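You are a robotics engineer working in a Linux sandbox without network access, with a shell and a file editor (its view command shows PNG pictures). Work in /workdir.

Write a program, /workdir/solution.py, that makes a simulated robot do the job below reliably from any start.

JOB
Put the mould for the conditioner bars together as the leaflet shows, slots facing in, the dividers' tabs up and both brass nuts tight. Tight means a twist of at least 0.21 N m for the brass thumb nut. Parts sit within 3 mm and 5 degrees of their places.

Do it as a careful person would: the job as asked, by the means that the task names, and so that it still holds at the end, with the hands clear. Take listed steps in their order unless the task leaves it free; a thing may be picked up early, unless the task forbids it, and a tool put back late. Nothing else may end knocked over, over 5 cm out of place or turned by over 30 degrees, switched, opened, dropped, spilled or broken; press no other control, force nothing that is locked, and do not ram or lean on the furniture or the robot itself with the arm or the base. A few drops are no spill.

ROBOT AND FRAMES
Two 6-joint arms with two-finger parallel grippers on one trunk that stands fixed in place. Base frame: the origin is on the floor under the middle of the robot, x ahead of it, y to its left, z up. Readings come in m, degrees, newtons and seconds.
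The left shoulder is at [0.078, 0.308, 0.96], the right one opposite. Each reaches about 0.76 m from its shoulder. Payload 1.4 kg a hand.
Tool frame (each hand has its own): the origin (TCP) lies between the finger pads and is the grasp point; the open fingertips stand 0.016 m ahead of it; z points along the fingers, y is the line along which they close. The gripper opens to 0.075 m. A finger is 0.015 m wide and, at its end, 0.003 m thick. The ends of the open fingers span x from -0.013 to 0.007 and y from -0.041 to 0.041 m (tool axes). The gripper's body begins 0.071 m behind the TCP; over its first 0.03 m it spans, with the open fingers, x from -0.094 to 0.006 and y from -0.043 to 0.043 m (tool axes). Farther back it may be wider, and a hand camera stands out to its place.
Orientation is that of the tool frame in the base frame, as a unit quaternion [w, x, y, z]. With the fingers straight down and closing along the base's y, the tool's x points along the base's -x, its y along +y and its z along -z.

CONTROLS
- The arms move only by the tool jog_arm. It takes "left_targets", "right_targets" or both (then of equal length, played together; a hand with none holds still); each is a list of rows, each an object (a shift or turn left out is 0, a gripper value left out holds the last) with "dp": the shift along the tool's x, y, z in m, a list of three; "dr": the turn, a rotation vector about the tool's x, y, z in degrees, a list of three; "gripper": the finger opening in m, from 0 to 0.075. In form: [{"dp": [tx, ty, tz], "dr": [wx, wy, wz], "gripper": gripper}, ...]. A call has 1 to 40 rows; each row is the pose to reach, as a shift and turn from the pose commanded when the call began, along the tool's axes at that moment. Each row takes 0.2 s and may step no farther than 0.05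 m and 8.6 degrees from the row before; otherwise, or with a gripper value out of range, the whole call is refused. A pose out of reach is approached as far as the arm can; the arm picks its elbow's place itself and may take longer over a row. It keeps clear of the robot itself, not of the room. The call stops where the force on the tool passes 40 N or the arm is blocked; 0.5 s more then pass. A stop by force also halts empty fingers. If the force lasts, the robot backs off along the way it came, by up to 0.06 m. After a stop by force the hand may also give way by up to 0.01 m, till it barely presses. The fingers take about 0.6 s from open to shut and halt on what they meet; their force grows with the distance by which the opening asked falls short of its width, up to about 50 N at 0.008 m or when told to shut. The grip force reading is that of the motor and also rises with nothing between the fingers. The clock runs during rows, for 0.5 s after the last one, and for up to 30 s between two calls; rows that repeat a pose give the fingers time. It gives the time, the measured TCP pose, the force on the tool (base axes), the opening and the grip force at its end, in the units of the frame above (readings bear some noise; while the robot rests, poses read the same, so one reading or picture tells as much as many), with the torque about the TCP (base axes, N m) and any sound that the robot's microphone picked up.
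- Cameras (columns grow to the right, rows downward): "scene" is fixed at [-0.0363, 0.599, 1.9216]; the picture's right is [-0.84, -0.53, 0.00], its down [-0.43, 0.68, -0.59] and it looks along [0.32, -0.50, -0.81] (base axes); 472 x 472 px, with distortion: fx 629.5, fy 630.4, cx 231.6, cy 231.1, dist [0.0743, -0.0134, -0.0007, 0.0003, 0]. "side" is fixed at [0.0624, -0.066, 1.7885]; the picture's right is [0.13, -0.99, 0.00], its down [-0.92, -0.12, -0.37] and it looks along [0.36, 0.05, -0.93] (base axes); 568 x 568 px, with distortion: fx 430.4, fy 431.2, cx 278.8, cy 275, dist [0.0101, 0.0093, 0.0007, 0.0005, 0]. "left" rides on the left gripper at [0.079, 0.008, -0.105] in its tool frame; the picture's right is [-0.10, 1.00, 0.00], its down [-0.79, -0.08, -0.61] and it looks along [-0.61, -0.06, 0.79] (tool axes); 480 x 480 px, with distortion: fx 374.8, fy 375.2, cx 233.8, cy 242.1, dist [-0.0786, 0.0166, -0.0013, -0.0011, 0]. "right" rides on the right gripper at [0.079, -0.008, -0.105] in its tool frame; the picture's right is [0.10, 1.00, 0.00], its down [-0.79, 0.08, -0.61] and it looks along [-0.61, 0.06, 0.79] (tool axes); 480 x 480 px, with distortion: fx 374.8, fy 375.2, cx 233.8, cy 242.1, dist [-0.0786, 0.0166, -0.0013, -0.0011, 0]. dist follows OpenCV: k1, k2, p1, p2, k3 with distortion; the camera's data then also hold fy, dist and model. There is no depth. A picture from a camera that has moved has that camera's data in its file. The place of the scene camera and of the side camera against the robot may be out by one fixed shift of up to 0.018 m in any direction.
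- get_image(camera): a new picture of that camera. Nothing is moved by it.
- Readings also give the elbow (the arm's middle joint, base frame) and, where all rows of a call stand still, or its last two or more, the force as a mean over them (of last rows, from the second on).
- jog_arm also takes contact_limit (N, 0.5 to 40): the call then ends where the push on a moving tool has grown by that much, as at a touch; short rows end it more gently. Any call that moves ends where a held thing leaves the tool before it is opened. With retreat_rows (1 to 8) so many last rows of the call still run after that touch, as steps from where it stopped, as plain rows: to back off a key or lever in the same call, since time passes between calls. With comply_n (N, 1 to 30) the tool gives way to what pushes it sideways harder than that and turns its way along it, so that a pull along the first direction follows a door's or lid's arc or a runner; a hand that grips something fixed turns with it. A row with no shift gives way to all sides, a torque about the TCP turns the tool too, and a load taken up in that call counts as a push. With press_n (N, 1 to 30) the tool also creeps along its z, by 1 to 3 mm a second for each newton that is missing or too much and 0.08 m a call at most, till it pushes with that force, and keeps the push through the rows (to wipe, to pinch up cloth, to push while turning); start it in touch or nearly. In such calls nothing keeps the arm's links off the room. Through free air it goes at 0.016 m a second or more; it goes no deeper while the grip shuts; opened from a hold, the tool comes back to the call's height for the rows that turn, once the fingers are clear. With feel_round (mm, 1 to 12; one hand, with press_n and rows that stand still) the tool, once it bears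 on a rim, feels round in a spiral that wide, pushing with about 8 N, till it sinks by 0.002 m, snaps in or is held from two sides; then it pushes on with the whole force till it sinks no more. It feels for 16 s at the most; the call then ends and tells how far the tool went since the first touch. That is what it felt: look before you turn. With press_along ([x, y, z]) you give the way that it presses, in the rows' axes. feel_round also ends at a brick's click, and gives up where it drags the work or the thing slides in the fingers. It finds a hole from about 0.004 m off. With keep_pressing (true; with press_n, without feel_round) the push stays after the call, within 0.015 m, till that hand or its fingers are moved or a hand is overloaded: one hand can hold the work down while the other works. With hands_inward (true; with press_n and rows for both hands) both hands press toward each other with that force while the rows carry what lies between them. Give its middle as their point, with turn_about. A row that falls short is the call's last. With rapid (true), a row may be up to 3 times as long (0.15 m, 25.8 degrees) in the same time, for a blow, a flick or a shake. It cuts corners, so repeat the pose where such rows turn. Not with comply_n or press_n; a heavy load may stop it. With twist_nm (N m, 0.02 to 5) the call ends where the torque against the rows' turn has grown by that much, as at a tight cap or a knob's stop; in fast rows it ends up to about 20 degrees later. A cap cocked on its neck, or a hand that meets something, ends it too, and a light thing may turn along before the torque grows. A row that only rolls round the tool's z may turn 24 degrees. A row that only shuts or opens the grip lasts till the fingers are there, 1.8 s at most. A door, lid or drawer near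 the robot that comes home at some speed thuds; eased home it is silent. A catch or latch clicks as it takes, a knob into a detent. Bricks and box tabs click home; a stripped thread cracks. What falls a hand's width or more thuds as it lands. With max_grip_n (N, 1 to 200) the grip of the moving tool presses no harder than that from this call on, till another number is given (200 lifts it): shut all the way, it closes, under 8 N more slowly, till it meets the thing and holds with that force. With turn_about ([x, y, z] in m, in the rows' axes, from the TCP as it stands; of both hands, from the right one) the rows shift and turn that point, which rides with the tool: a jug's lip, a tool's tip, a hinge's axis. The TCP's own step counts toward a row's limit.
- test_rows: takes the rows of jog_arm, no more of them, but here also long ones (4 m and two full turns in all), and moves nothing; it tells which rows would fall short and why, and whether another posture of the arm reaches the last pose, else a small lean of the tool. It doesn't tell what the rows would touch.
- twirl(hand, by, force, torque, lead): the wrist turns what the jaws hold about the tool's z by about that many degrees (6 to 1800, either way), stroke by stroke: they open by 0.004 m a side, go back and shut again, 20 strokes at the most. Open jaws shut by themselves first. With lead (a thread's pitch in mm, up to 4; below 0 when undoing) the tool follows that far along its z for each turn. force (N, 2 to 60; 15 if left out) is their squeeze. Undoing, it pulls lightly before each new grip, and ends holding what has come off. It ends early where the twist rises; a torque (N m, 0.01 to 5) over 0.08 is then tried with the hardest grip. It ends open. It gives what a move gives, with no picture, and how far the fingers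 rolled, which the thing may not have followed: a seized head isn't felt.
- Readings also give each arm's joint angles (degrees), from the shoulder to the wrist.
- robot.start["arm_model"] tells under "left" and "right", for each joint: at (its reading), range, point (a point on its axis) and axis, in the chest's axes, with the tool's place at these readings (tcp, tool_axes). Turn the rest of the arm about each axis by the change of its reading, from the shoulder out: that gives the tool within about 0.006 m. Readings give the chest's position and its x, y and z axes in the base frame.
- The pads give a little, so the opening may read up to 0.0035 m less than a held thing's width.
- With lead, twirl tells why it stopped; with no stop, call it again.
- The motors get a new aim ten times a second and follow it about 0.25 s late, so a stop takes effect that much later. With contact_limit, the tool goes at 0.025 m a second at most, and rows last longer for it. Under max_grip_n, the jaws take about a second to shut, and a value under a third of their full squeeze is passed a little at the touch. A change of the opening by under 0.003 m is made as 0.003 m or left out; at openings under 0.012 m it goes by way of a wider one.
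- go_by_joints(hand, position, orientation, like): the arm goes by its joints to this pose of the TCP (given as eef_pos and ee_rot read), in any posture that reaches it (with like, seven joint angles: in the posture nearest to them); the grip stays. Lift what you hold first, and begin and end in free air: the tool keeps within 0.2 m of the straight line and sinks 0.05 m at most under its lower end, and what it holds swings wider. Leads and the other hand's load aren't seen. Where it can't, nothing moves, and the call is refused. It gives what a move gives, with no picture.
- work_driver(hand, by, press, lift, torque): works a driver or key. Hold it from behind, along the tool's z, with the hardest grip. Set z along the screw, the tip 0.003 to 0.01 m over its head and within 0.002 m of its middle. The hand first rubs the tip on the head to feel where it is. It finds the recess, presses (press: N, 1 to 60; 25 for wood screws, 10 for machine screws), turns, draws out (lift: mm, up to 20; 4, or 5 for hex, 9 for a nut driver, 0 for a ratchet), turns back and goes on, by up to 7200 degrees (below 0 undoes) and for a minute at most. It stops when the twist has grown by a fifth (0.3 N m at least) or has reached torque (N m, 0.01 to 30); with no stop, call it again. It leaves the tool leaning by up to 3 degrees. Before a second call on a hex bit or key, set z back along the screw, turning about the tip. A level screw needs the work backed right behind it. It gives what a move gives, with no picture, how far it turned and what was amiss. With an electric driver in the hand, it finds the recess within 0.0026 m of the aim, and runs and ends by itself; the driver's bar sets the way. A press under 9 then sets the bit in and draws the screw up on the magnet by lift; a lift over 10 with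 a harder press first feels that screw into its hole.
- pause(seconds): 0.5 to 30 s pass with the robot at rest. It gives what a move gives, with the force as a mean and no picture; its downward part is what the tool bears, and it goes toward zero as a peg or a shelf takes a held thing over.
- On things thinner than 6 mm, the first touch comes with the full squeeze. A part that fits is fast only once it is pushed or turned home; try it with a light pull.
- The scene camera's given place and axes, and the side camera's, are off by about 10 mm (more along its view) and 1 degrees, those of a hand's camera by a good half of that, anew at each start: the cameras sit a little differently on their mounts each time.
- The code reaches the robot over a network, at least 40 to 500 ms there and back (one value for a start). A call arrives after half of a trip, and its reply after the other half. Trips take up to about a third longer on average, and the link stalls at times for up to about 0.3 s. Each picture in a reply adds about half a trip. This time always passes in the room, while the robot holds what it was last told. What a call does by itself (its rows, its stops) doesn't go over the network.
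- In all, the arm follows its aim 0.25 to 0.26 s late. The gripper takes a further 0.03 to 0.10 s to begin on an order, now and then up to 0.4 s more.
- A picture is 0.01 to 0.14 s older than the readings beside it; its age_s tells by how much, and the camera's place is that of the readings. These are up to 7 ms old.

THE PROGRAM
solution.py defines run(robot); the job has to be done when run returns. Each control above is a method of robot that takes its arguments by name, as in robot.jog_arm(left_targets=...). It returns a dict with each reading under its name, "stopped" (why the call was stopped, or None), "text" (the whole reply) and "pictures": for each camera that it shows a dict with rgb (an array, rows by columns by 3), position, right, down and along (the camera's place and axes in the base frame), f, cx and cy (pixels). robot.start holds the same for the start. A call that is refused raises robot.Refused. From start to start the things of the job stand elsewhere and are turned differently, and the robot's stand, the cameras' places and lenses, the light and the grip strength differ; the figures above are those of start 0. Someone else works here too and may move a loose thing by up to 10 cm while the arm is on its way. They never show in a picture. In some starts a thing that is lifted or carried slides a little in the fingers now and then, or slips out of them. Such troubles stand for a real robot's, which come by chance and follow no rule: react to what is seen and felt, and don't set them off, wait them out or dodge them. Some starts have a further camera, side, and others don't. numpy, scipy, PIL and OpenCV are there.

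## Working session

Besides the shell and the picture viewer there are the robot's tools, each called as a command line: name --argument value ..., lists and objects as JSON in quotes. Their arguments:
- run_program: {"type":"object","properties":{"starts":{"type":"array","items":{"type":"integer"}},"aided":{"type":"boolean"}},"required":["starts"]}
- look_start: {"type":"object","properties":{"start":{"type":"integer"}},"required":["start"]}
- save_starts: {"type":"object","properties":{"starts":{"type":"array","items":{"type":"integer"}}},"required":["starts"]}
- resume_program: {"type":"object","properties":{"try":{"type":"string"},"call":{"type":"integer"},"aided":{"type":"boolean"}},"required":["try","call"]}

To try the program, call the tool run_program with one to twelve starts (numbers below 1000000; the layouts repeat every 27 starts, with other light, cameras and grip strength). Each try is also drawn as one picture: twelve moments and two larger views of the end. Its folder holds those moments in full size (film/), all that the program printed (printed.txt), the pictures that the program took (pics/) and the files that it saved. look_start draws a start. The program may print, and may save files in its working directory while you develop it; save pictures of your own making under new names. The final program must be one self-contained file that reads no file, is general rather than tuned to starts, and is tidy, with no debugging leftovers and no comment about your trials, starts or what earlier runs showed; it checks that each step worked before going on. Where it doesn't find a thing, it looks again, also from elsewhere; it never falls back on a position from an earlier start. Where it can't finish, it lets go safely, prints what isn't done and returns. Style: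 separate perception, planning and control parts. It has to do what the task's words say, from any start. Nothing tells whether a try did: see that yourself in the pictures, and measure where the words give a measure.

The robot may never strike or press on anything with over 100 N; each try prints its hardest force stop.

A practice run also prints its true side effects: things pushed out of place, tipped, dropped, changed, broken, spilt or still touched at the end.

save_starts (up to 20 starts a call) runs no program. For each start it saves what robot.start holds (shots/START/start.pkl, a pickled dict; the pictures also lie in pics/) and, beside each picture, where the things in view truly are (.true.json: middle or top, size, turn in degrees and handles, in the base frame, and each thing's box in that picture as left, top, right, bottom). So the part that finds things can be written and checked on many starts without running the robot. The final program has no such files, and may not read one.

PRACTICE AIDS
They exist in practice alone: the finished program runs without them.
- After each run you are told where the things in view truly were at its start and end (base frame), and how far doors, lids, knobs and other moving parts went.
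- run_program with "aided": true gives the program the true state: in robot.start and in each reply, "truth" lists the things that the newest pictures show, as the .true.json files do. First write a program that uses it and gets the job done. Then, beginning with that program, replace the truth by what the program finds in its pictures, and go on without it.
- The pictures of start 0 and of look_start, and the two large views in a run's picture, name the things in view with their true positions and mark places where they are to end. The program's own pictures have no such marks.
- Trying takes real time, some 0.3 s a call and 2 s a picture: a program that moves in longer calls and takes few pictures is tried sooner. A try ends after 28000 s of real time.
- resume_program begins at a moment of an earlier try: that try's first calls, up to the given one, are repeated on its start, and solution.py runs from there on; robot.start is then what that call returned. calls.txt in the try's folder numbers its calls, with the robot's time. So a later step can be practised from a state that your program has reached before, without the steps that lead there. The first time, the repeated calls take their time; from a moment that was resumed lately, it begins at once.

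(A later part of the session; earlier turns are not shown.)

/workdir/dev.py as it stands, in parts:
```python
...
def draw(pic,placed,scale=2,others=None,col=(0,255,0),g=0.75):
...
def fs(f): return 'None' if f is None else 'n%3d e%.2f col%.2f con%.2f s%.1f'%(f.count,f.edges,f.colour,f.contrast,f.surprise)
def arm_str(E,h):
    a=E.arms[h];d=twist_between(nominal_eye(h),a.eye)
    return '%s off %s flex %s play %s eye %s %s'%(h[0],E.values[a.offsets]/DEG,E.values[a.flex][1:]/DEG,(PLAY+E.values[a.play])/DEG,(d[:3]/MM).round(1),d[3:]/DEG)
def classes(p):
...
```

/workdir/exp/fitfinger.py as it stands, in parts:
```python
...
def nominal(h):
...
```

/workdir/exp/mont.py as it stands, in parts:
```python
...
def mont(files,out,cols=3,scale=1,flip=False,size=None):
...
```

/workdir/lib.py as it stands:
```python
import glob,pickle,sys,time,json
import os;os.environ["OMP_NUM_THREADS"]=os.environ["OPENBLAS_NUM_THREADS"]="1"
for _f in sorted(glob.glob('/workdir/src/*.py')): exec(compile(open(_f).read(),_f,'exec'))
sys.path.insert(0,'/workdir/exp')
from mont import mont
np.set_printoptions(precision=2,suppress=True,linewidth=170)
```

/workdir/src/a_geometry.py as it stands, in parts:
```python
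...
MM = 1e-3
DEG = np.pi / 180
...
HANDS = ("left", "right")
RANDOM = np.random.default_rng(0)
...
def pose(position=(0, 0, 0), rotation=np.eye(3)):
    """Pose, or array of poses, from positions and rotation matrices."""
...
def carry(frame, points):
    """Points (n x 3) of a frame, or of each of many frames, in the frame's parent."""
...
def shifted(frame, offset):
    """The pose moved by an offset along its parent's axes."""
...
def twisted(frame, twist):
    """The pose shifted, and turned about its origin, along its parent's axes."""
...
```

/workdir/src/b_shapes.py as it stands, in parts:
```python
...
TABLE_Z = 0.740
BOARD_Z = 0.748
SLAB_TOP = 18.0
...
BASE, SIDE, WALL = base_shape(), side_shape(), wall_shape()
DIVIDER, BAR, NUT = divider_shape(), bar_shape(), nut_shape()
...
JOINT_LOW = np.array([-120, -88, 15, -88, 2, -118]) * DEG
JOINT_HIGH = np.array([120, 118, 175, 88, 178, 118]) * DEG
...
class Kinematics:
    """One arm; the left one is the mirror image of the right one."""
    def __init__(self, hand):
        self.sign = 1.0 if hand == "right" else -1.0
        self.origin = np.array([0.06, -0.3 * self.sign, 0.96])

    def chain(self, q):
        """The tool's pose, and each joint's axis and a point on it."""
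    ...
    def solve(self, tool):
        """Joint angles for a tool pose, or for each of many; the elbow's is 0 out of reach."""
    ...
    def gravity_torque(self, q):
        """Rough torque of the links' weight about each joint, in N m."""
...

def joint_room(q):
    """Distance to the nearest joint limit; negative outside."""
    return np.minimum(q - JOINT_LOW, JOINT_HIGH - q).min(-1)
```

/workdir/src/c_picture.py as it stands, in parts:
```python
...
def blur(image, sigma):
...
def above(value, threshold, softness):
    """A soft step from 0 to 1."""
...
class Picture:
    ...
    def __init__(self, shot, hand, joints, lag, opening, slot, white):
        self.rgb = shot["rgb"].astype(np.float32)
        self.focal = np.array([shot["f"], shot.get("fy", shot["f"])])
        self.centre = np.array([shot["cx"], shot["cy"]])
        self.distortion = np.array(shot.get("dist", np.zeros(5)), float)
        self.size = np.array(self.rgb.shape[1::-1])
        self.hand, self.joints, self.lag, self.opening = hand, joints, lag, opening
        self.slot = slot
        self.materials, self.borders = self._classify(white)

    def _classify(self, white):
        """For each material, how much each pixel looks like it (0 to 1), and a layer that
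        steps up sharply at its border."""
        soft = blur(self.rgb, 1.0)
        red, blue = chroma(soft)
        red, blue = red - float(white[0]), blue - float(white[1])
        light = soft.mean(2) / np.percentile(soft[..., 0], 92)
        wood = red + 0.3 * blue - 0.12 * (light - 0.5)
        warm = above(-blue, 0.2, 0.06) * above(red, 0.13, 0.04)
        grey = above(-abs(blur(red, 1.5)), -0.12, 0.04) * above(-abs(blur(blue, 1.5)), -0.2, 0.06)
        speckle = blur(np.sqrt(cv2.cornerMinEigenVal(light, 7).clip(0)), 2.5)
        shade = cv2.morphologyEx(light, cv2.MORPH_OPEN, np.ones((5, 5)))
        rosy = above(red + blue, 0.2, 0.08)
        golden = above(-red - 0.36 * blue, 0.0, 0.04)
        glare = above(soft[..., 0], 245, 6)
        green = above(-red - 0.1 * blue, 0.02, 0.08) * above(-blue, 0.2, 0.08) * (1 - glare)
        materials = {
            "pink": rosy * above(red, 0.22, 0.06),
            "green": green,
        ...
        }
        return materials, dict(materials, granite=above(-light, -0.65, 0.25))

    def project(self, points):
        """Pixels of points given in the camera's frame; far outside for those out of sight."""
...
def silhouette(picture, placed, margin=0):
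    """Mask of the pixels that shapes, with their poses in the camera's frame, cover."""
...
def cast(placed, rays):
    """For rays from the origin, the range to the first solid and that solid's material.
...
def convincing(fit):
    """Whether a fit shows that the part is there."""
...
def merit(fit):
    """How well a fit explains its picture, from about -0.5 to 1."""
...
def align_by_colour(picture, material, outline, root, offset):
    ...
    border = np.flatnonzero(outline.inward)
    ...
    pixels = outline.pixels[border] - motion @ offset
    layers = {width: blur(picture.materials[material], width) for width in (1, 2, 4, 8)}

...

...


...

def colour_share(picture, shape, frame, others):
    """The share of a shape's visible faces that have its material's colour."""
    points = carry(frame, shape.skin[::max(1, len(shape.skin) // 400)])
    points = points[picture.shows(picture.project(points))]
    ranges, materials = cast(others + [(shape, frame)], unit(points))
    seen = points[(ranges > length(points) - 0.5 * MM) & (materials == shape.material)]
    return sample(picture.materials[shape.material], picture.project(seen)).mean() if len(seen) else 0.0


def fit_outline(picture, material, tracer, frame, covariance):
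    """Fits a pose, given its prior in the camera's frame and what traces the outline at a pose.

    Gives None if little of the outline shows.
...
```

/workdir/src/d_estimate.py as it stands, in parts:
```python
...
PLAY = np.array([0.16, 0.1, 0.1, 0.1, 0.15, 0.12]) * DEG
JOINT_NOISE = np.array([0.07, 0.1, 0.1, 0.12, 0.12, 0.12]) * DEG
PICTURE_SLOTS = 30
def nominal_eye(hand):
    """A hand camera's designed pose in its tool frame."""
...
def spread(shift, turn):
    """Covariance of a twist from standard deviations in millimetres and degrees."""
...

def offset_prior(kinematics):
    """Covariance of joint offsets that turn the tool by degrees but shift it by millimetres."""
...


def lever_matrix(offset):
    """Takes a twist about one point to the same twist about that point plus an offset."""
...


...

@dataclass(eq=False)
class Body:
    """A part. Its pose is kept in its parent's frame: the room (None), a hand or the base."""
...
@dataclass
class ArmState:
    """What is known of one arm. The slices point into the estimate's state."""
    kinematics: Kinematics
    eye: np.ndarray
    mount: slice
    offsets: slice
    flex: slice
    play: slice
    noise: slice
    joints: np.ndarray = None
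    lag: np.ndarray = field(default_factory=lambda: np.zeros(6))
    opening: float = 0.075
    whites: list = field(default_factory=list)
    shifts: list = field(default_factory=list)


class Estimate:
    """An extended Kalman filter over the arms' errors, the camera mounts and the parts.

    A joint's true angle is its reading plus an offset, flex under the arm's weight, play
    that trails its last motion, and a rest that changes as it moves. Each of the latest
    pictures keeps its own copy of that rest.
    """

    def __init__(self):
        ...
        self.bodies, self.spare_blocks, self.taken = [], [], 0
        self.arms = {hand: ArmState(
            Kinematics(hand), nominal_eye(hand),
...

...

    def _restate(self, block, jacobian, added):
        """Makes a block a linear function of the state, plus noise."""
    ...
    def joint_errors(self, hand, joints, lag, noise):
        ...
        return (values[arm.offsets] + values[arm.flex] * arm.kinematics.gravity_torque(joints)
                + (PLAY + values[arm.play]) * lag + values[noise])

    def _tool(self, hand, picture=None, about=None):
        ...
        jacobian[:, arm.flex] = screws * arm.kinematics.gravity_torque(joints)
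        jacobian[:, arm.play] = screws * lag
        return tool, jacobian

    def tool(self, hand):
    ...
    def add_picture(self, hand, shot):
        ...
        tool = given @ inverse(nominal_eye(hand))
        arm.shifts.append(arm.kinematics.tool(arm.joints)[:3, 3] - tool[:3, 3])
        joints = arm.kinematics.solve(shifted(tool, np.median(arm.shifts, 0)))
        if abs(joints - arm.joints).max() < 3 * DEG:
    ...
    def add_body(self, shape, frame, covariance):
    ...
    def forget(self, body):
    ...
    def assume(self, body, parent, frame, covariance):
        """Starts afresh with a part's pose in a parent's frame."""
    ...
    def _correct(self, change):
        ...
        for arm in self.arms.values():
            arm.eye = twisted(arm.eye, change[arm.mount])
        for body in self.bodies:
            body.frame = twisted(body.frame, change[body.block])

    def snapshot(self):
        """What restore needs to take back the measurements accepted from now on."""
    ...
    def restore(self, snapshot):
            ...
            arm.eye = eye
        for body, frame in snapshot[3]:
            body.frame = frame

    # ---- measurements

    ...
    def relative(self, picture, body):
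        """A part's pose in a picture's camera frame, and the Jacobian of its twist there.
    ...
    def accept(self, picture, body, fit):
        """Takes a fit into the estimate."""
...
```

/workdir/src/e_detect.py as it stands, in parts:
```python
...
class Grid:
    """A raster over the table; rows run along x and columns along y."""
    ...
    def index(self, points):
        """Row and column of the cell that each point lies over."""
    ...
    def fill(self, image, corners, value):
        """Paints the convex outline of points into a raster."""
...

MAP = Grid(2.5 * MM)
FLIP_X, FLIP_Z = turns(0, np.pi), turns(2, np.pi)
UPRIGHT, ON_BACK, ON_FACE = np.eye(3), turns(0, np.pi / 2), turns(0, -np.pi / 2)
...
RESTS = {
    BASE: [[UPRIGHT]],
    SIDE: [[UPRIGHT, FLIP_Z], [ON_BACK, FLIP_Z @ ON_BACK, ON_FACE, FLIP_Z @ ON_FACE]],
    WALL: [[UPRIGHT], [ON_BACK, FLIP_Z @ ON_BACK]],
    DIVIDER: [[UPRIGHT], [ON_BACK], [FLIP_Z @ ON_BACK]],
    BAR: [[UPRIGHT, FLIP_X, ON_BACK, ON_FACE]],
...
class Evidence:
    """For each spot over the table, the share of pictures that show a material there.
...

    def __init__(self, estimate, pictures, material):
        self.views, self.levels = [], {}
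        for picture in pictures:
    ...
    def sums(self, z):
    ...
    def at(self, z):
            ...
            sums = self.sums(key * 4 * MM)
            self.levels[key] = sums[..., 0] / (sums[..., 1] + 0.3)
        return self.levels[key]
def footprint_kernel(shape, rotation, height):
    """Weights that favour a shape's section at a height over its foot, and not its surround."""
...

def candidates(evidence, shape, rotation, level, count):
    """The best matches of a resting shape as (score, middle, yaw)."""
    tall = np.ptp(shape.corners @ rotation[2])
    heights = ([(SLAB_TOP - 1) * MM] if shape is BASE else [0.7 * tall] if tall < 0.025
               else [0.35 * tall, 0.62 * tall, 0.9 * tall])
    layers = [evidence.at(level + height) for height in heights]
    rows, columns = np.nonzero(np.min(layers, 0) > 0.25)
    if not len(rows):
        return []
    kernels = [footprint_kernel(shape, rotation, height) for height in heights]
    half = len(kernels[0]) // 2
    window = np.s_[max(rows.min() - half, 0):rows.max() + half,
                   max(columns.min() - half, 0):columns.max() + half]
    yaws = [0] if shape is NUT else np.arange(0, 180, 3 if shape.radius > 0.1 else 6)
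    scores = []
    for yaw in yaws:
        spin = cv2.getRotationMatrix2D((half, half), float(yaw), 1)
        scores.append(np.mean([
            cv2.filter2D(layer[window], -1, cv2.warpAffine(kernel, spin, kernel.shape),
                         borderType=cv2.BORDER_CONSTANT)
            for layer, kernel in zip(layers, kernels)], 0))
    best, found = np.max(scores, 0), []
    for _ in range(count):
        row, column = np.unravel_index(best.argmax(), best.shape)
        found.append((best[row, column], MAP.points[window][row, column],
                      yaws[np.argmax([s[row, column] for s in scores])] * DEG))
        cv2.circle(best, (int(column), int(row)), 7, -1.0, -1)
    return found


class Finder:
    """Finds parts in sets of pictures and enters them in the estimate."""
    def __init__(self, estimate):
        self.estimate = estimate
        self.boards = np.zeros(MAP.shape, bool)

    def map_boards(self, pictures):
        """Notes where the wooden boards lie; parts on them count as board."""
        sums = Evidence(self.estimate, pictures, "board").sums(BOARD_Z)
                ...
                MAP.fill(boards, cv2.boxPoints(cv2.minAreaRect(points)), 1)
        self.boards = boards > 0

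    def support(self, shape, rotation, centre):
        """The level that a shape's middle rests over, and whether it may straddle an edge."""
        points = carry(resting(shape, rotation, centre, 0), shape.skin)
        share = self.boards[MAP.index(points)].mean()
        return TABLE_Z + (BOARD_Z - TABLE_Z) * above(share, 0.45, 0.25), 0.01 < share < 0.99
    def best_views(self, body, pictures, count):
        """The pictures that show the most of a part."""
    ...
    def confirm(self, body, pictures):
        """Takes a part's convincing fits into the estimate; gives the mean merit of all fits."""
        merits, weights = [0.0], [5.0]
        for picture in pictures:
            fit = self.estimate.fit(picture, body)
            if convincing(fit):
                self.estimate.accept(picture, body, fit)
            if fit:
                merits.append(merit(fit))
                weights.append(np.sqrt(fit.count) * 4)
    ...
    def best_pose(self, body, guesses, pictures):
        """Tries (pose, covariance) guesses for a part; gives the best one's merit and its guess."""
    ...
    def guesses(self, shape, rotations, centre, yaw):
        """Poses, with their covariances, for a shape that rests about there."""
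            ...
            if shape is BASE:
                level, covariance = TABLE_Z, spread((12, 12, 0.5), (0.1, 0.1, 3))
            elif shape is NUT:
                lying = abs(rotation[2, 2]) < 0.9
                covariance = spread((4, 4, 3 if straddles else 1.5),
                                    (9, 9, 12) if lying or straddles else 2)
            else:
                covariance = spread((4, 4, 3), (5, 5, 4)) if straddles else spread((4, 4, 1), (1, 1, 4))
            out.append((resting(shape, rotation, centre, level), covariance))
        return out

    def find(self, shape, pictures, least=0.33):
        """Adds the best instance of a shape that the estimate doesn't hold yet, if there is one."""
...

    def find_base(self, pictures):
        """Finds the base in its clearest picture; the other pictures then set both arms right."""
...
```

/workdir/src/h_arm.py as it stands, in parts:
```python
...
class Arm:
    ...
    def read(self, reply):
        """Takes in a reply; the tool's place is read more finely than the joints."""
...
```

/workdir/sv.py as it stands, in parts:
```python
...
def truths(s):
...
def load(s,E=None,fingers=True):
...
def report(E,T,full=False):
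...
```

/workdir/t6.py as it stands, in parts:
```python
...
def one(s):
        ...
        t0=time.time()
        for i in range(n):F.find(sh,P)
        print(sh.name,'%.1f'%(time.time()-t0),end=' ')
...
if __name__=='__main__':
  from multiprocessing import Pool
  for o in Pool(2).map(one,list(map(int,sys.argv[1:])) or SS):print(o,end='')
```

```bash
cd /workdir && python3 - <<'E'
s=open('src/b_shapes.py').read()
s=s.replace('''        self.origin = np.array([0.06, -0.3 * self.sign, 0.96])
''','''        self.origin = np.array([0.06, -0.3 * self.sign, 0.96])
        self.limits = np.array([JOINT_LOW, JOINT_HIGH])
''')
a=s.index("\n\ndef joint_room")
s=s[:a]+'''
    def room(self, q):
        """Distance to the nearest joint limit; negative outside."""
        return np.minimum(q - self.limits[0], self.limits[1] - q).min(-1)
'''
open('src/b_shapes.py','w').write(s)

s=open('src/d_estimate.py').read()
a=s.index("def offset_prior");b=s.index("def lever_matrix")
s=s[:a]+'''def error_prior(kinematics):
    """Mean and covariance of an arm's joint offsets, its flex and the shift of its stand.

    Together they turn the tool by degrees, but hardly shift it in the middle of its reach.
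    """
    joints = np.array([0, 30, 82, 68, 90, 0]) * DEG
    tool, axes, points = kinematics.chain(joints)
    lever = np.cross(axes, tool[:3, 3] - points).T
    mix = np.vstack([np.eye(12), -np.hstack([lever, lever * kinematics.gravity_torque(joints)])])
    mean = np.array([0, -1.5, 0, 0, 0, 0, 0, 0.1, 0.03, 0.3, 0.2, 0]) * DEG
    doubt = np.array([0.9, 1.4, 2, 4.2, 2, 3.3, 1e-3, 0.07, 0.07, 0.3, 0.4, 0.3]) * DEG
    return mix @ mean, mix * doubt ** 2 @ mix.T + np.diag([0] * 12 + [(2.5 * MM) ** 2] * 3)


'''+s[b:]
a=s.index("@dataclass\nclass ArmState");b=s.index("class Estimate")
s=s[:a]+'''class ArmState:
    """What is known of one arm. Its slices point into the estimate's state."""

    def __init__(self, hand, grow):
        self.nominal = Kinematics(hand)     # for joint angles as read
        self.kinematics = Kinematics(hand)  # for true joint angles
        self.eye = nominal_eye(hand)
        self.mount = grow(spread(6, 0.7))
        first = grow(*error_prior(self.nominal)[::-1]).start
        self.offsets, self.flex = slice(first, first + 6), slice(first + 6, first + 12)
        self.stand = slice(first + 12, first + 15)
        self.play = grow(np.diag(PLAY / 2) ** 2, PLAY)
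        self.noise = grow(np.diag(JOINT_NOISE) ** 2)
        self.joints, self.lag, self.opening = None, np.zeros(6), 0.075
        self.whites, self.shifts = [], []


'''+s[b:]
a=s.index("        self.arms = {hand: ArmState(");b=s.index("    def _restate")
s=s[:a]+'''        self.arms = {hand: ArmState(hand, self._grow) for hand in HANDS}
        self.slots = [self._grow(np.zeros((6, 6))) for _ in range(PICTURE_SLOTS)]
        self._correct(0 * self.values)

    def _grow(self, covariance, mean=0.0):
        start, size = len(self.values), len(covariance)
        self.values = np.r_[self.values, mean + np.zeros(size)]
        self.covariance = np.pad(self.covariance, (0, size))
        self.covariance[start:, start:] = covariance
        return slice(start, start + size)

'''+s[b:]
s=s.replace("+ (PLAY + values[arm.play]) * lag + values[noise])","+ values[arm.play] * lag + values[noise])")
s=s.replace('''        jacobian[:, arm.play] = screws * lag
''','''        jacobian[:, arm.play] = screws * lag
        jacobian[:3, arm.stand] = np.eye(3)
''')
s=s.replace("arm.shifts.append(arm.kinematics.tool(arm.joints)","arm.shifts.append(arm.nominal.tool(arm.joints)").replace("joints = arm.kinematics.solve(shifted(tool, np.median","joints = arm.nominal.solve(shifted(tool, np.median")
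s=s.replace('''            arm.eye = twisted(arm.eye, change[arm.mount])
''','''            arm.eye = twisted(arm.eye, change[arm.mount])
            arm.kinematics.origin = arm.nominal.origin + self.values[arm.stand]
            arm.kinematics.limits = arm.nominal.limits + self.values[arm.offsets]
''')
s=s.replace('''        for body, frame in snapshot[3]:
            body.frame = frame
''','''        for body, frame in snapshot[3]:
            body.frame = frame
        self._correct(0 * self.values)
''')
s=s.replace("A joint's true angle is its reading plus an offset, flex under the arm's weight, play\n    that trails its last motion, and a rest that changes as it moves. Each of the latest\n    pictures keeps its own copy of that rest.","A joint's true angle is its reading plus an offset, flex under the arm's weight, play\n    that trails its last motion, and a rest that changes as it moves. Each of the latest\n    pictures keeps its own copy of that rest. An arm's stand may be shifted, too.")
open('src/d_estimate.py','w').write(s)

s=open('src/f_paths.py').read()
s=s.replace("joint_room(","kinematics.room(")
open('src/f_paths.py','w').write(s)

s=open('src/e_detect.py').read()
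a=s.index("def candidates(");b=s.index("class Finder")
s=s[:a]+'''def candidates(evidence, shape, rotation, level, count):
    """The best matches of a resting shape as (score, middle, yaw)."""
    tall = np.ptp(shape.corners @ rotation[2])
    heights = ([(SLAB_TOP - 1) * MM] if shape is BASE else [0.7 * tall] if tall < 0.025
               else [0.028, 0.016, 0.042])
    layers = [evidence.at(level + height) for height in heights]
    rows, columns = np.nonzero(np.min(layers, 0) > 0.25)
    if not len(rows):
        return []
    kernel = footprint_kernel(shape, rotation, heights[0])
    half = len(kernel) // 2
    window = np.s_[max(rows.min() - half, 0):rows.max() + half,
                   max(columns.min() - half, 0):columns.max() + half]
    layer = np.mean(layers, 0)[window]
    yaws = [0] if shape is NUT else np.arange(0, 180, 3 if shape.radius > 0.1 else 6)
    spins = [cv2.getRotationMatrix2D((half, half), float(yaw), 1) for yaw in yaws]
    scores = [cv2.filter2D(layer, -1, cv2.warpAffine(kernel, spin, kernel.shape),
                           borderType=cv2.BORDER_CONSTANT) for spin in spins]
    best, found = np.max(scores, 0), []
    for _ in range(count):
        row, column = np.unravel_index(best.argmax(), best.shape)
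        found.append((best[row, column], MAP.points[window][row, column],
                      yaws[np.argmax([s[row, column] for s in scores])] * DEG))
        cv2.circle(best, (int(column), int(row)), 7, -1.0, -1)
    return found


'''+s[b:]
a=s.index("    def find_base(")
s=s[:a]+'''    def refine(self, body, pictures):
        """Takes in a part's clearest fits first, since each narrows the search for the next."""
        waiting = list(pictures)
        for least in (0.8, 0.72, 0.6):
            for picture in list(waiting):
                fit = self.estimate.fit(picture, body, attempts=5)
                if convincing(fit) and fit.edges > least:
                    self.estimate.accept(picture, body, fit)
                    waiting.remove(picture)
        return [picture for picture in pictures if picture not in waiting]

    def find_base(self, pictures):
        """Finds the base in its clearest picture; the other pictures then set both arms right."""
        def area(picture):
            return Evidence(self.estimate, [picture], BASE.material).sums(BOARD_Z)[..., 0].sum()

        def score(picture):
            evidence = Evidence(self.estimate, [picture], BASE.material)
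            return max([0] + [match[0] for match in candidates(evidence, BASE, UPRIGHT, TABLE_Z, 1)])

        for first in sorted(sorted(pictures, key=area)[-10:], key=score, reverse=True)[:5]:
            saved = self.estimate.snapshot()
            base = self.find(BASE, [first], least=0.42)
            if base:
                views = self.best_views(base, [p for p in pictures if p is not first], 14)
                used = self.refine(base, views)
                if all(sum(p.hand == hand for p in used) > sum(p.hand == hand for p in views) / 2
                       for hand in HANDS):
                    return base
                self.estimate.restore(saved)
                self.estimate.forget(base)
        return None
'''
s=s.replace('spread((12, 12, 0.5), (0.1, 0.1, 3))','spread((25, 25, 0.3), (0.05, 0.05, 4))')
s=s.replace('''            fit = self.estimate.fit(picture, body)
            if convincing(fit):''','''            fit = self.estimate.fit(picture, body, attempts=4 if body.shape.radius > 0.1 else 1)
            if convincing(fit):''')
s=s.replace('''            else:
                covariance = spread((4, 4, 3), (5, 5, 4)) if straddles else spread((4, 4, 1), (1, 1, 4))
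''','''            else:
                covariance = spread((4, 4, 3), (5, 5, 4)) if straddles else spread((4, 4, 1), (1, 1, 4))
                covariance[:3, :3] += np.outer(rotation[:, 0], rotation[:, 0]) * (0.1 * shape.radius) ** 2
''')
open('src/e_detect.py','w').write(s)
s=open('dev.py').read()
s=s.replace("(PLAY+E.values[a.play])/DEG","E.values[a.stand]/MM").replace("play %s","stand %s");open('dev.py','w').write(s)
E
sed -i 's/  from multiprocessing import Pool/  from multiprocessing import Pool;cv2.setNumThreads(1)/' t6.py; time python3 t6.py
```

```text
start 3 base 5.6 side 20.3 end wall 1.5 divider 6.3 clamp bar 2.8 nut 8.0 
  base      m0.50 [-0.1 -1.4  0.9] yaw 0.3 tilt 0/0
  nut       m0.43 [ 1.8  0.9 -1.7] yaw -0.0 tilt 180/180
  missing [('pink divider', [0.496, -0.529, 0.783], 0), ('pink divider', [0.499, -0.579, 0.783], 0)]
start 5 base 5.2 side 23.4 end wall 1.3 divider 6.1 clamp bar 2.0 nut 3.4 
  base      m0.46 [2.3 0.4 0.9] yaw 0.7 tilt 0/0
  missing [('slotted side', [0.651, 0.083, 0.774], 3), ('pink divider', [0.416, -0.25, 0.783], 0), ('pink divider', [0.432, -0.349, 0.783], 0)]
start 8 base 6.6 side 29.7 end wall 1.5 divider 4.9 clamp bar 2.2 nut 3.8 
  base      m0.49 [ 0.9 -0.9  0.7] yaw 0.5 tilt 0/0
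start 10 base 6.2 side 19.8 end wall 1.4 divider 3.7 clamp bar 2.6 nut 8.1 
  base      m0.47 [0.8 1.6 0.8] yaw 0.2 tilt 0/0
start 12 base 4.6 side 24.7 end wall 1.7 divider 9.1 clamp bar 2.3 nut 3.5 
  base      m0.56 [ 1.4 -1.   0.6] yaw 0.4 tilt 0/0
  missing [('pink divider', [0.409, -0.22, 0.783], 0), ('pink divider', [0.401, -0.269, 0.783], 0), ('pink divider', [0.393, -0.319, 0.783], 0), ('pink divider', [0.377, -0.417, 0.783], 0)]
start 13 base 5.8 side 18.9 end wall 1.6 divider 8.0 clamp bar 2.0 nut 3.8 
  base      m0.48 [-0.4 -1.   0.7] yaw 0.3 tilt 0/0
  side      m0.41 [-0.6  1.6 -0.4] yaw 0.3 tilt 95/95
  missing [('pink divider', [0.377, -0.358, 0.783], 0), ('pink divider', [0.399, -0.455, 0.783], 0), ('pink divider', [0.41, -0.504, 0.783], 0)]
start 14 base 6.8 side 17.8 end wall 1.8 divider 6.2 clamp bar 3.6 nut 4.2 
  base      m0.54 [-0.5 -0.3  0.4] yaw -0.4 tilt 0/0
  side      m0.37 [-2.3  1.5  1.9] yaw -0.3 tilt 90/90
  missing [('pink divider', [0.479, -0.62, 0.783], 0)]
start 17 base 6.0 side 18.2 end wall 1.7 divider 6.3 clamp bar 2.5 nut 13.4 
  base      m0.53 [-0.7 -0.4  0.8] yaw 0.7 tilt 0/0
  nut       m0.44 [-2.7  3.6 -7.2] yaw 0.0 tilt 6/180
  nut       m0.39 [-1.9  3.2  0.1] yaw -0.0 tilt 54/53
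  missing [('pink divider', [0.425, -0.543, 0.783], 0)]
start 18 base 7.3 side 33.4 end wall 1.8 divider 6.3 clamp bar 4.0 nut 9.8 
  base      m0.50 [ 0.8 -0.6  0.6] yaw 0.6 tilt 0/0
  clamp bar m0.58 [ 0.2  3.8 -4.2] yaw 1.4 tilt 5/15
  missing [('brass thumb nut', [0.437, 0.123, 0.754], 90)]
start 20 base 6.7 side 24.8 end wall 1.9 divider 7.5 clamp bar 2.6 nut 4.6 
  base      m0.50 [ 1.6 -0.5  0.7] yaw 0.3 tilt 0/0
  missing [('pink divider', [0.415, -0.229, 0.783], 0)]
start 25 base 6.5 side 34.9 end wall 1.6 divider 5.2 clamp bar 3.1 nut 9.7 
  base      m0.51 [0.5 1.8 0.5] yaw 0.5 tilt 0/0
  missing [('brass thumb nut', [0.523, 0.424, 0.754], 90)]
start 26 base 6.2 side 33.9 end wall 1.8 divider 8.8 clamp bar 2.7 nut 4.4 
  base      m0.51 [-0.6 -1.1  0.4] yaw 0.4 tilt 0/0
  side      m0.45 [-2.6  2.1  0.6] yaw 0.6 tilt 1/0
  missing [('pink divider', [0.373, -0.487, 0.783], 0), ('pink divider', [0.376, -0.537, 0.783], 0)]
real	5m2.309s
user	9m31.296s
sys	0m1.665s
```

```bash
cd /workdir && python3 - <<'E'
s=open('src/e_detect.py').read()
s=s.replace("attempts=4 if body.shape.radius > 0.1 else 1)","attempts=2 if body.shape.radius > 0.1 else 1)")
a=s.index("    def find(self");b=s.index("    def refine(")
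s=s[:a]+'''    def find(self, shape, pictures, wanted=1, least=0.33):
        """Enters instances of a shape that the estimate doesn't hold yet, and gives them."""
        found = []
        level = TABLE_Z if shape is BASE else BOARD_Z - 2 * MM
        for bar, groups in ((0.5, RESTS[shape][:1]), (least, RESTS[shape])):
            while len(found) < wanted:
                evidence = Evidence(self.estimate, pictures, shape.material)
                options = [(rotations, centre, yaw) for rotations in groups
                           for score, centre, yaw in candidates(evidence, shape, rotations[0], level, 4)
                           if score > 0.1]
                body = self.best_option(shape, options, pictures, bar)
                if body is None:
                    break
                found.append(body)
        return found

    def best_option(self, shape, options, pictures, least):
        """Enters the best of some (rotations, middle, yaw) at which a shape may rest."""
        body = self.estimate.add_body(shape, pose(), spread(1, 1))
        best_merit, best = least, None
        for rotations, centre, yaw in options:
            body.in_holder = shape is DIVIDER and rotations[0] is UPRIGHT
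            quality, guess = self.best_pose(body, self.guesses(shape, rotations, centre, yaw), pictures)
            if DEBUG: print(shape.name, len(rotations), centre, round(yaw/DEG), '%.2f' % quality)
            if quality > best_merit:
                best_merit, best = quality, (guess, body.in_holder)
            if best_merit > 0.5:
                break
        if best is None:
            self.estimate.forget(body)
            return None
        self.estimate.assume(body, None, *best[0])
        body.in_holder = best[1]
        body.merit = self.confirm(body, self.best_views(body, pictures, 5))
        return body

'''+s[b:]
s=s.replace('''            base = self.find(BASE, [first], least=0.42)
            if base:
''','''            for base in self.find(BASE, [first], least=0.42):
''')
s=s.replace("MAP = Grid(2.5 * MM)","DEBUG = False\nMAP = Grid(2.5 * MM)")
open('src/e_detect.py','w').write(s)
s=open('t6.py').read()
s=s.replace("for i in range(n):F.find(sh,P)","F.find(sh,P,n)");open('t6.py','w').write(s)
E
cat > t22.py <<'E'
import lib
from sv import *
cv2.setNumThreads(1);ims=[]
for s,sh,n in((5,SIDE,2),(12,DIVIDER,5),(18,NUT,2)):
    E,P=load(s);F=Finder(E);F.find_base(P);F.map_boards(P)
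    if sh is NUT:F.find(SIDE,P,2);F.find(BAR,P,2)
    ev=Evidence(E,P,sh.material);ims.append((ev.at(.746+(.014 if sh is NUT else .028))[::-1,::-1]*255).clip(0,255).astype('u1')[...,None].repeat(3,2));ims[-1][...,0]=F.boards[::-1,::-1]*120
    lib.DEBUG=True;F.find(sh,P,n);lib.DEBUG=False
mont(ims,'v/a.png',3)
E
python3 t22.py
```

```text
side 2 [0.52 0.32] 81 0.63
side 2 [0.65 0.08] 81 0.28
side 2 [0.65 0.07] 84 0.27
side 2 [0.65 0.1 ] 75 0.27
side 2 [0.65 0.05] 84 0.27
side 2 [0.65 0.08] 81 0.28
side 2 [0.65 0.07] 84 0.27
side 2 [0.65 0.1 ] 75 0.27
side 2 [0.65 0.05] 84 0.26
side 4 [0.66 0.08] 78 0.04
side 4 [0.67 0.1 ] 78 0.03
side 4 [0.67 0.12] 75 -0.01
side 4 [0.66 0.07] 78 0.05
divider 1 [ 0.39 -0.32] 168 0.76
divider 1 [0.84 0.65] 0 0.10
divider 1 [0.87 0.62] 90 0.10
divider 1 [ 0.4  -0.27] 174 0.76
divider 1 [0.84 0.65] 0 0.11
divider 1 [0.87 0.62] 90 0.11
divider 1 [ 0.38 -0.37] 174 0.81
divider 1 [0.84 0.65] 0 0.10
divider 1 [0.87 0.62] 90 0.11
divider 1 [0.77 0.65] 0 0.21
divider 1 [ 0.41 -0.22] 174 0.74
divider 1 [0.84 0.65] 0 0.09
divider 1 [0.87 0.62] 90 0.10
divider 1 [0.77 0.65] 0 0.19
divider 1 [0.79 0.65] 0 0.19
divider 1 [0.84 0.65] 0 0.10
divider 1 [0.87 0.62] 90 0.11
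divider 1 [0.77 0.65] 0 0.19
divider 1 [0.79 0.65] 0 0.19
divider 1 [0.84 0.61] 0 0.21
divider 1 [0.85 0.6 ] 24 0.34
divider 1 [0.83 0.63] 114 0.19
divider 1 [0.85 0.61] 90 0.15
divider 1 [0.83 0.61] 90 0.22
divider 1 [0.77 0.63] 72 0.20
divider 1 [0.84 0.63] 0 0.20
divider 1 [0.82 0.62] 54 0.10
nut 26 [0.51 0.17] 0 0.72
nut 26 [0.43 0.12] 0 0.27
nut 26 [0.45 0.13] 0 0.31
nut 26 [0.43 0.14] 0 0.29
nut 26 [0.42 0.12] 0 0.29
nut 26 [0.43 0.12] 0 0.30
nut 26 [0.45 0.13] 0 0.32
nut 26 [0.43 0.14] 0 0.30
nut 26 [0.42 0.12] 0 0.29
```

View /workdir/v/a.png

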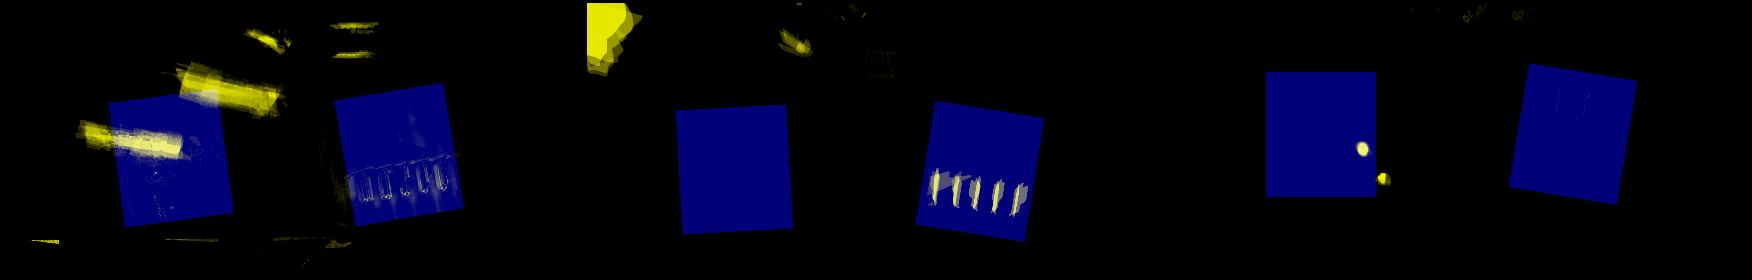

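```bash
cd /workdir && cat > t22.py <<'E'
import lib
from sv import *
cv2.setNumThreads(1);ims=[]
for s,sh,n in((5,SIDE,2),(18,NUT,2),(25,NUT,2)):
    E,P=load(s);F=Finder(E);F.find_base(P);F.map_boards(P)
    if sh is NUT:F.find(BAR,P,2)
    b=F.find(sh,P,n,least=.2)[-1];report(E,truths(s))
    for p in F.best_views(b,P,3):
        f=E.fit(p,b,3);print(P.index(p),fs(f));fr=f.frame if f else E.relative(p,b)[0];u=p.project(carry(fr,sh.centre[None]))[0];r=30 if sh is NUT else 150;k=300//r
        for im in(draw(p,[(sh,fr)],k),cv2.resize(classes(p),None,fx=k,fy=k)):ims.append(cv2.resize(cv2.getRectSubPix(im,(2*r*k,)*2,tuple(u*k)),(300,300),interpolation=cv2.INTER_AREA))
mont(ims,'v/a.png',6)
E
python3 t22.py
```

```text
  base      m0.47 [2.1 1.4 0.5] yaw 0.7 tilt 0/0
  side      m0.22 [ 2.1  3.4 -1.9] yaw 0.4 tilt 3/3
  missing [('end wall', [0.565, -0.267, 0.771], 0), ('clamp bar', [0.404, 0.308, 0.757], 0), ('end wall', [0.576, -0.336, 0.771], 0), ('clamp bar', [0.366, 0.224, 0.754], 5), ('pink divider', [0.416, -0.25, 0.783], 0), ('pink divider', [0.424, -0.299, 0.783], 0), ('pink divider', [0.432, -0.349, 0.783], 0), ('pink divider', [0.44, -0.398, 0.783], 0), ('pink divider', [0.447, -0.447, 0.783], 0), ('brass thumb nut', [0.523, 0.158, 0.758], 0), ('brass thumb nut', [0.453, 0.265, 0.758], 0)]
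3 n239 e0.96 col0.55 con0.33 s2.5
18 n237 e0.94 col0.82 con0.49 s1.1
15 n223 e0.19 col0.13 con-0.01 s2.2
  base      m0.49 [ 0.9 -0.5  0.5] yaw 0.3 tilt 0/0
  clamp bar m0.58 [ 2.   5.1 -3.7] yaw 1.3 tilt 8/15
  nut       m0.29 [-0.4  0.2 -1.4] yaw -0.0 tilt 79/90
  missing [('slotted side', [0.671, 0.367, 0.775], 0), ('end wall', [0.639, -0.308, 0.771], 0), ('slotted side', [0.595, 0.275, 0.775], 0), ('end wall', [0.627, -0.377, 0.771], 0), ('pink divider', [0.503, -0.244, 0.783], 0), ('pink divider', [0.494, -0.293, 0.783], 0), ('pink divider', [0.486, -0.342, 0.783], 0), ('pink divider', [0.477, -0.392, 0.783], 0), ('pink divider', [0.469, -0.441, 0.783], 0)]
18 n 93 e0.45 col0.47 con0.33 s1.5
10 n 78 e0.75 col0.70 con0.55 s0.9
19 n 93 e0.54 col0.42 con0.39 s0.5
  base      m0.50 [2.5 3.1 0.6] yaw 0.3 tilt 0/0
  nut       m0.37 [-0.6  6.2  0. ] yaw 0.0 tilt 90/90
  missing [('slotted side', [0.744, 0.262, 0.775], 0), ('end wall', [0.665, -0.276, 0.771], 0), ('slotted side', [0.648, 0.279, 0.775], 0), ('end wall', [0.661, -0.346, 0.771], 0), ('pink divider', [0.522, -0.228, 0.783], 0), ('pink divider', [0.519, -0.278, 0.783], 0), ('pink divider', [0.517, -0.328, 0.783], 0), ('pink divider', [0.514, -0.378, 0.783], 0), ('pink divider', [0.511, -0.428, 0.783], 0)]
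1 n 89 e0.90 col0.38 con0.27 s1.6
2 n 94 e0.88 col0.69 con0.52 s0.6
4 n105 e0.73 col0.59 con0.47 s0.2
```

View /workdir/v/a.png

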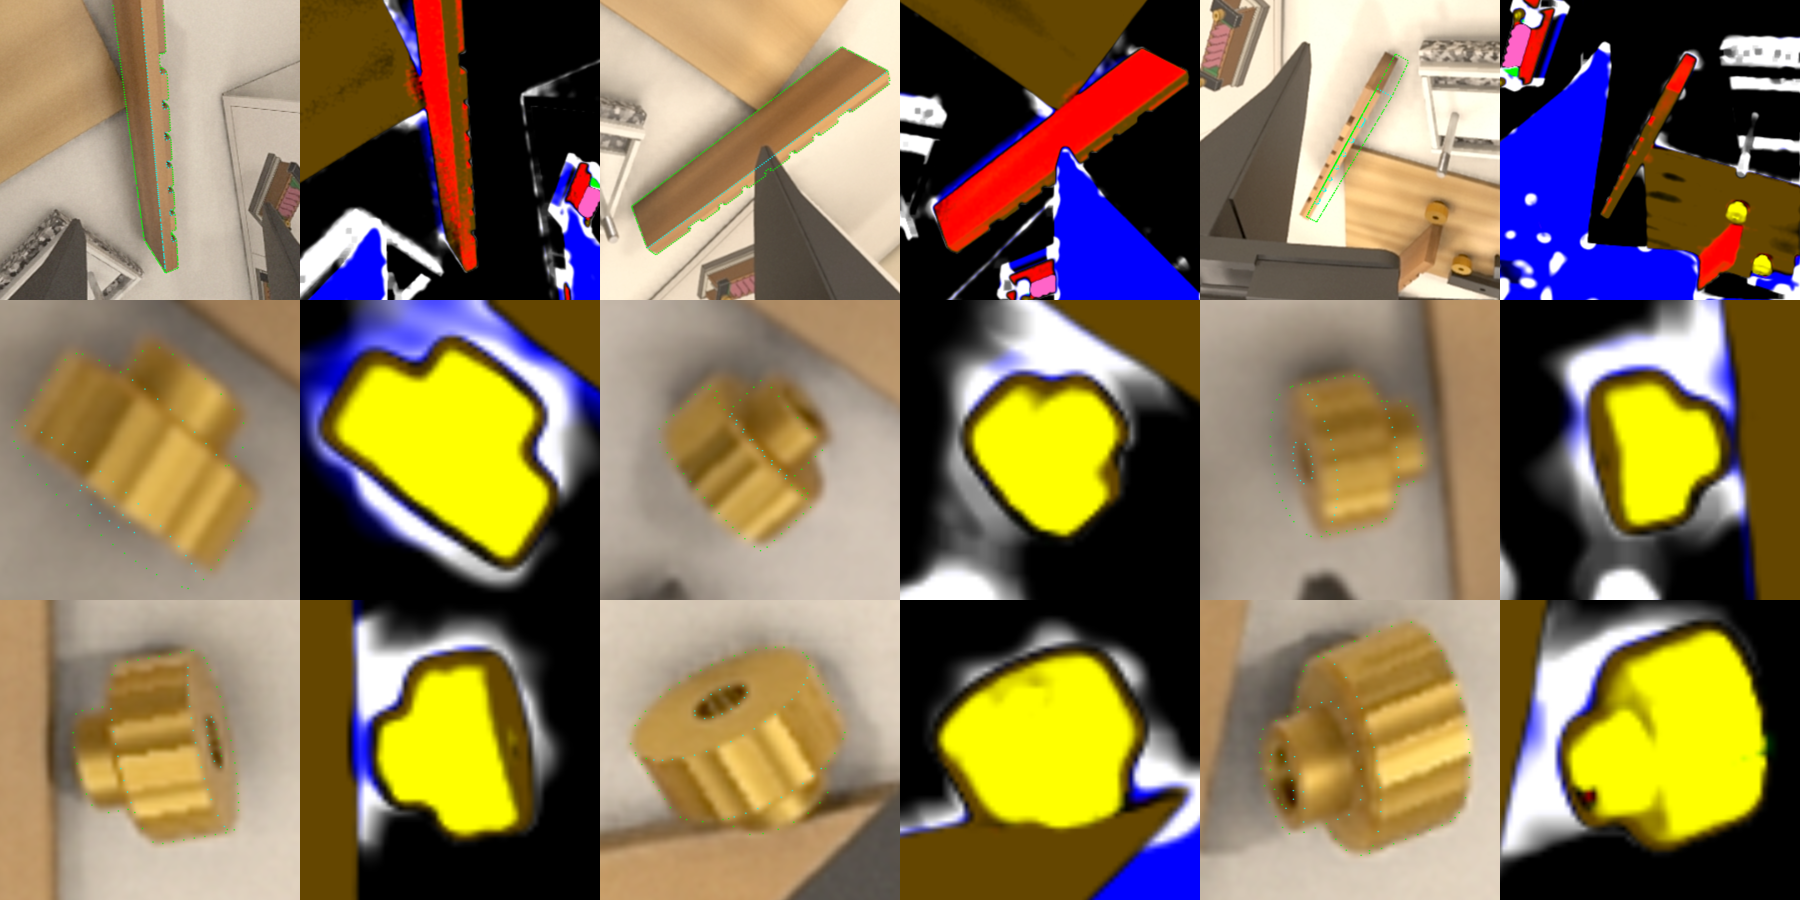

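```bash
cd /workdir && python3 - <<'E'
s=open('src/c_picture.py').read()
s=s.replace("self.materials, self.borders = self._classify(white)","""self.materials, shade = self._classify(white)
        # For fitting: glancing light makes brown wood and brass look like the boards, and
        # the granite's border is sharpest in its shade.
        self.tones = dict(self.materials, **{
            name: np.minimum(self.materials[name] + 0.4 * self.materials["board"], 1)
            for name in ("brown", "brass")})
        self.borders = dict(self.tones, granite=shade)""")
s=s.replace('''"""For each material, how much each pixel looks like it (0 to 1), and a layer that
        steps up sharply at its border."""''','''"""For each material, how much each pixel looks like it, and how dark it is (0 to 1)."""''')
s=s.replace("return materials, dict(materials, granite=above(-light, -0.65, 0.25))","return materials, above(-light, -0.65, 0.25)")
s=s.replace("layers = {width: blur(picture.materials[material], width)","layers = {width: blur(picture.tones[material], width)")
a=s.index("def colour_share(");b=s.index("def fit_outline(")
s=s[:a]+'''def colour_share(picture, shape, frame, others):
    """The share of a shape's visible area that has its material's colour."""
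    mask = silhouette(picture, [(shape, frame)]).astype(np.uint8)
    pixels = np.argwhere(cv2.erode(mask, np.ones((3, 3), np.uint8)))[:, ::-1]
    pixels = pixels[RANDOM.permutation(len(pixels))[:400]]
    rays = picture.rays(pixels)
    ranges, materials = cast([(shape, frame)], rays)
    seen = pixels[(materials == shape.material) & (cast(others, rays)[0] > ranges)]
    return picture.tones[shape.material][seen[:, 1], seen[:, 0]].mean() if len(seen) else 0.0


'''+s[b:]
open('src/c_picture.py','w').write(s)
s=open('src/e_detect.py').read()
s=s.replace("def __init__(self, estimate, pictures, material):\n        self.views, self.levels = [], {}","def __init__(self, estimate, pictures, material, likely=1.0):\n        self.views, self.levels, self.likely = [], {}, likely")
s=s.replace("self.levels[key] = sums[..., 0] / (sums[..., 1] + 0.3)","self.levels[key] = self.likely * sums[..., 0] / (sums[..., 1] + 0.3)")
s=s.replace('''        self.boards = np.zeros(MAP.shape, bool)
''','''        self.boards = np.zeros(MAP.shape, bool)
        self.likely = np.ones(MAP.shape, np.float32)
''')
s=s.replace('''        self.boards = boards > 0
''','''        self.boards = boards > 0
        if boards.any():
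            MAP.fill(boards, MAP.points[self.boards], 1)
            distance = cv2.distanceTransform(1 - boards, cv2.DIST_L2, 3) * MAP.cell
            self.likely = above(-distance, -0.17, 0.05).astype(np.float32)
''')
s=s.replace('"""Notes where the wooden boards lie; parts on them count as board."""','"""Notes where the wooden boards lie; parts are looked for on and around them."""')
s=s.replace("evidence = Evidence(self.estimate, pictures, shape.material)\n                options","evidence = Evidence(self.estimate, pictures, shape.material, self.likely)\n                options")
s=s.replace("covariance = spread((4, 4, 3), (5, 5, 4)) if straddles else spread((4, 4, 1), (1, 1, 4))","""lean = 8 if shape is BAR else 4
                covariance = spread((4, 4, 3), (lean, lean, 4)) if straddles else spread((4, 4, 1), (1, 1, 4))""")
s=s.replace('''                lying = abs(rotation[2, 2]) < 0.9
                covariance = spread((4, 4, 3 if straddles else 1.5),
                                    (9, 9, 12) if lying or straddles else 2)
''','''                lying = abs(rotation[2, 2]) < 0.9
                lean = 9 if straddles else 4 if lying else 2
                covariance = spread((4, 4, 3 if straddles else 1.5), (lean, lean, 14))
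''')
s=s.replace("cv2.circle(best, (int(column), int(row)), 7, -1.0, -1)","cv2.circle(best, (int(column), int(row)), 9, -1.0, -1)")
s=s.replace("        merits, weights = [0.0], [5.0]","        merits, weights = [0.0], [5.0]")
s=s.replace("merits.append(merit(fit))","merits.append(max(merit(fit), 0))")
open('src/e_detect.py','w').write(s)
E
(timeout 900 python3 t6.py > v/t6.txt 2>&1 &)
```

```text
(no output)
```

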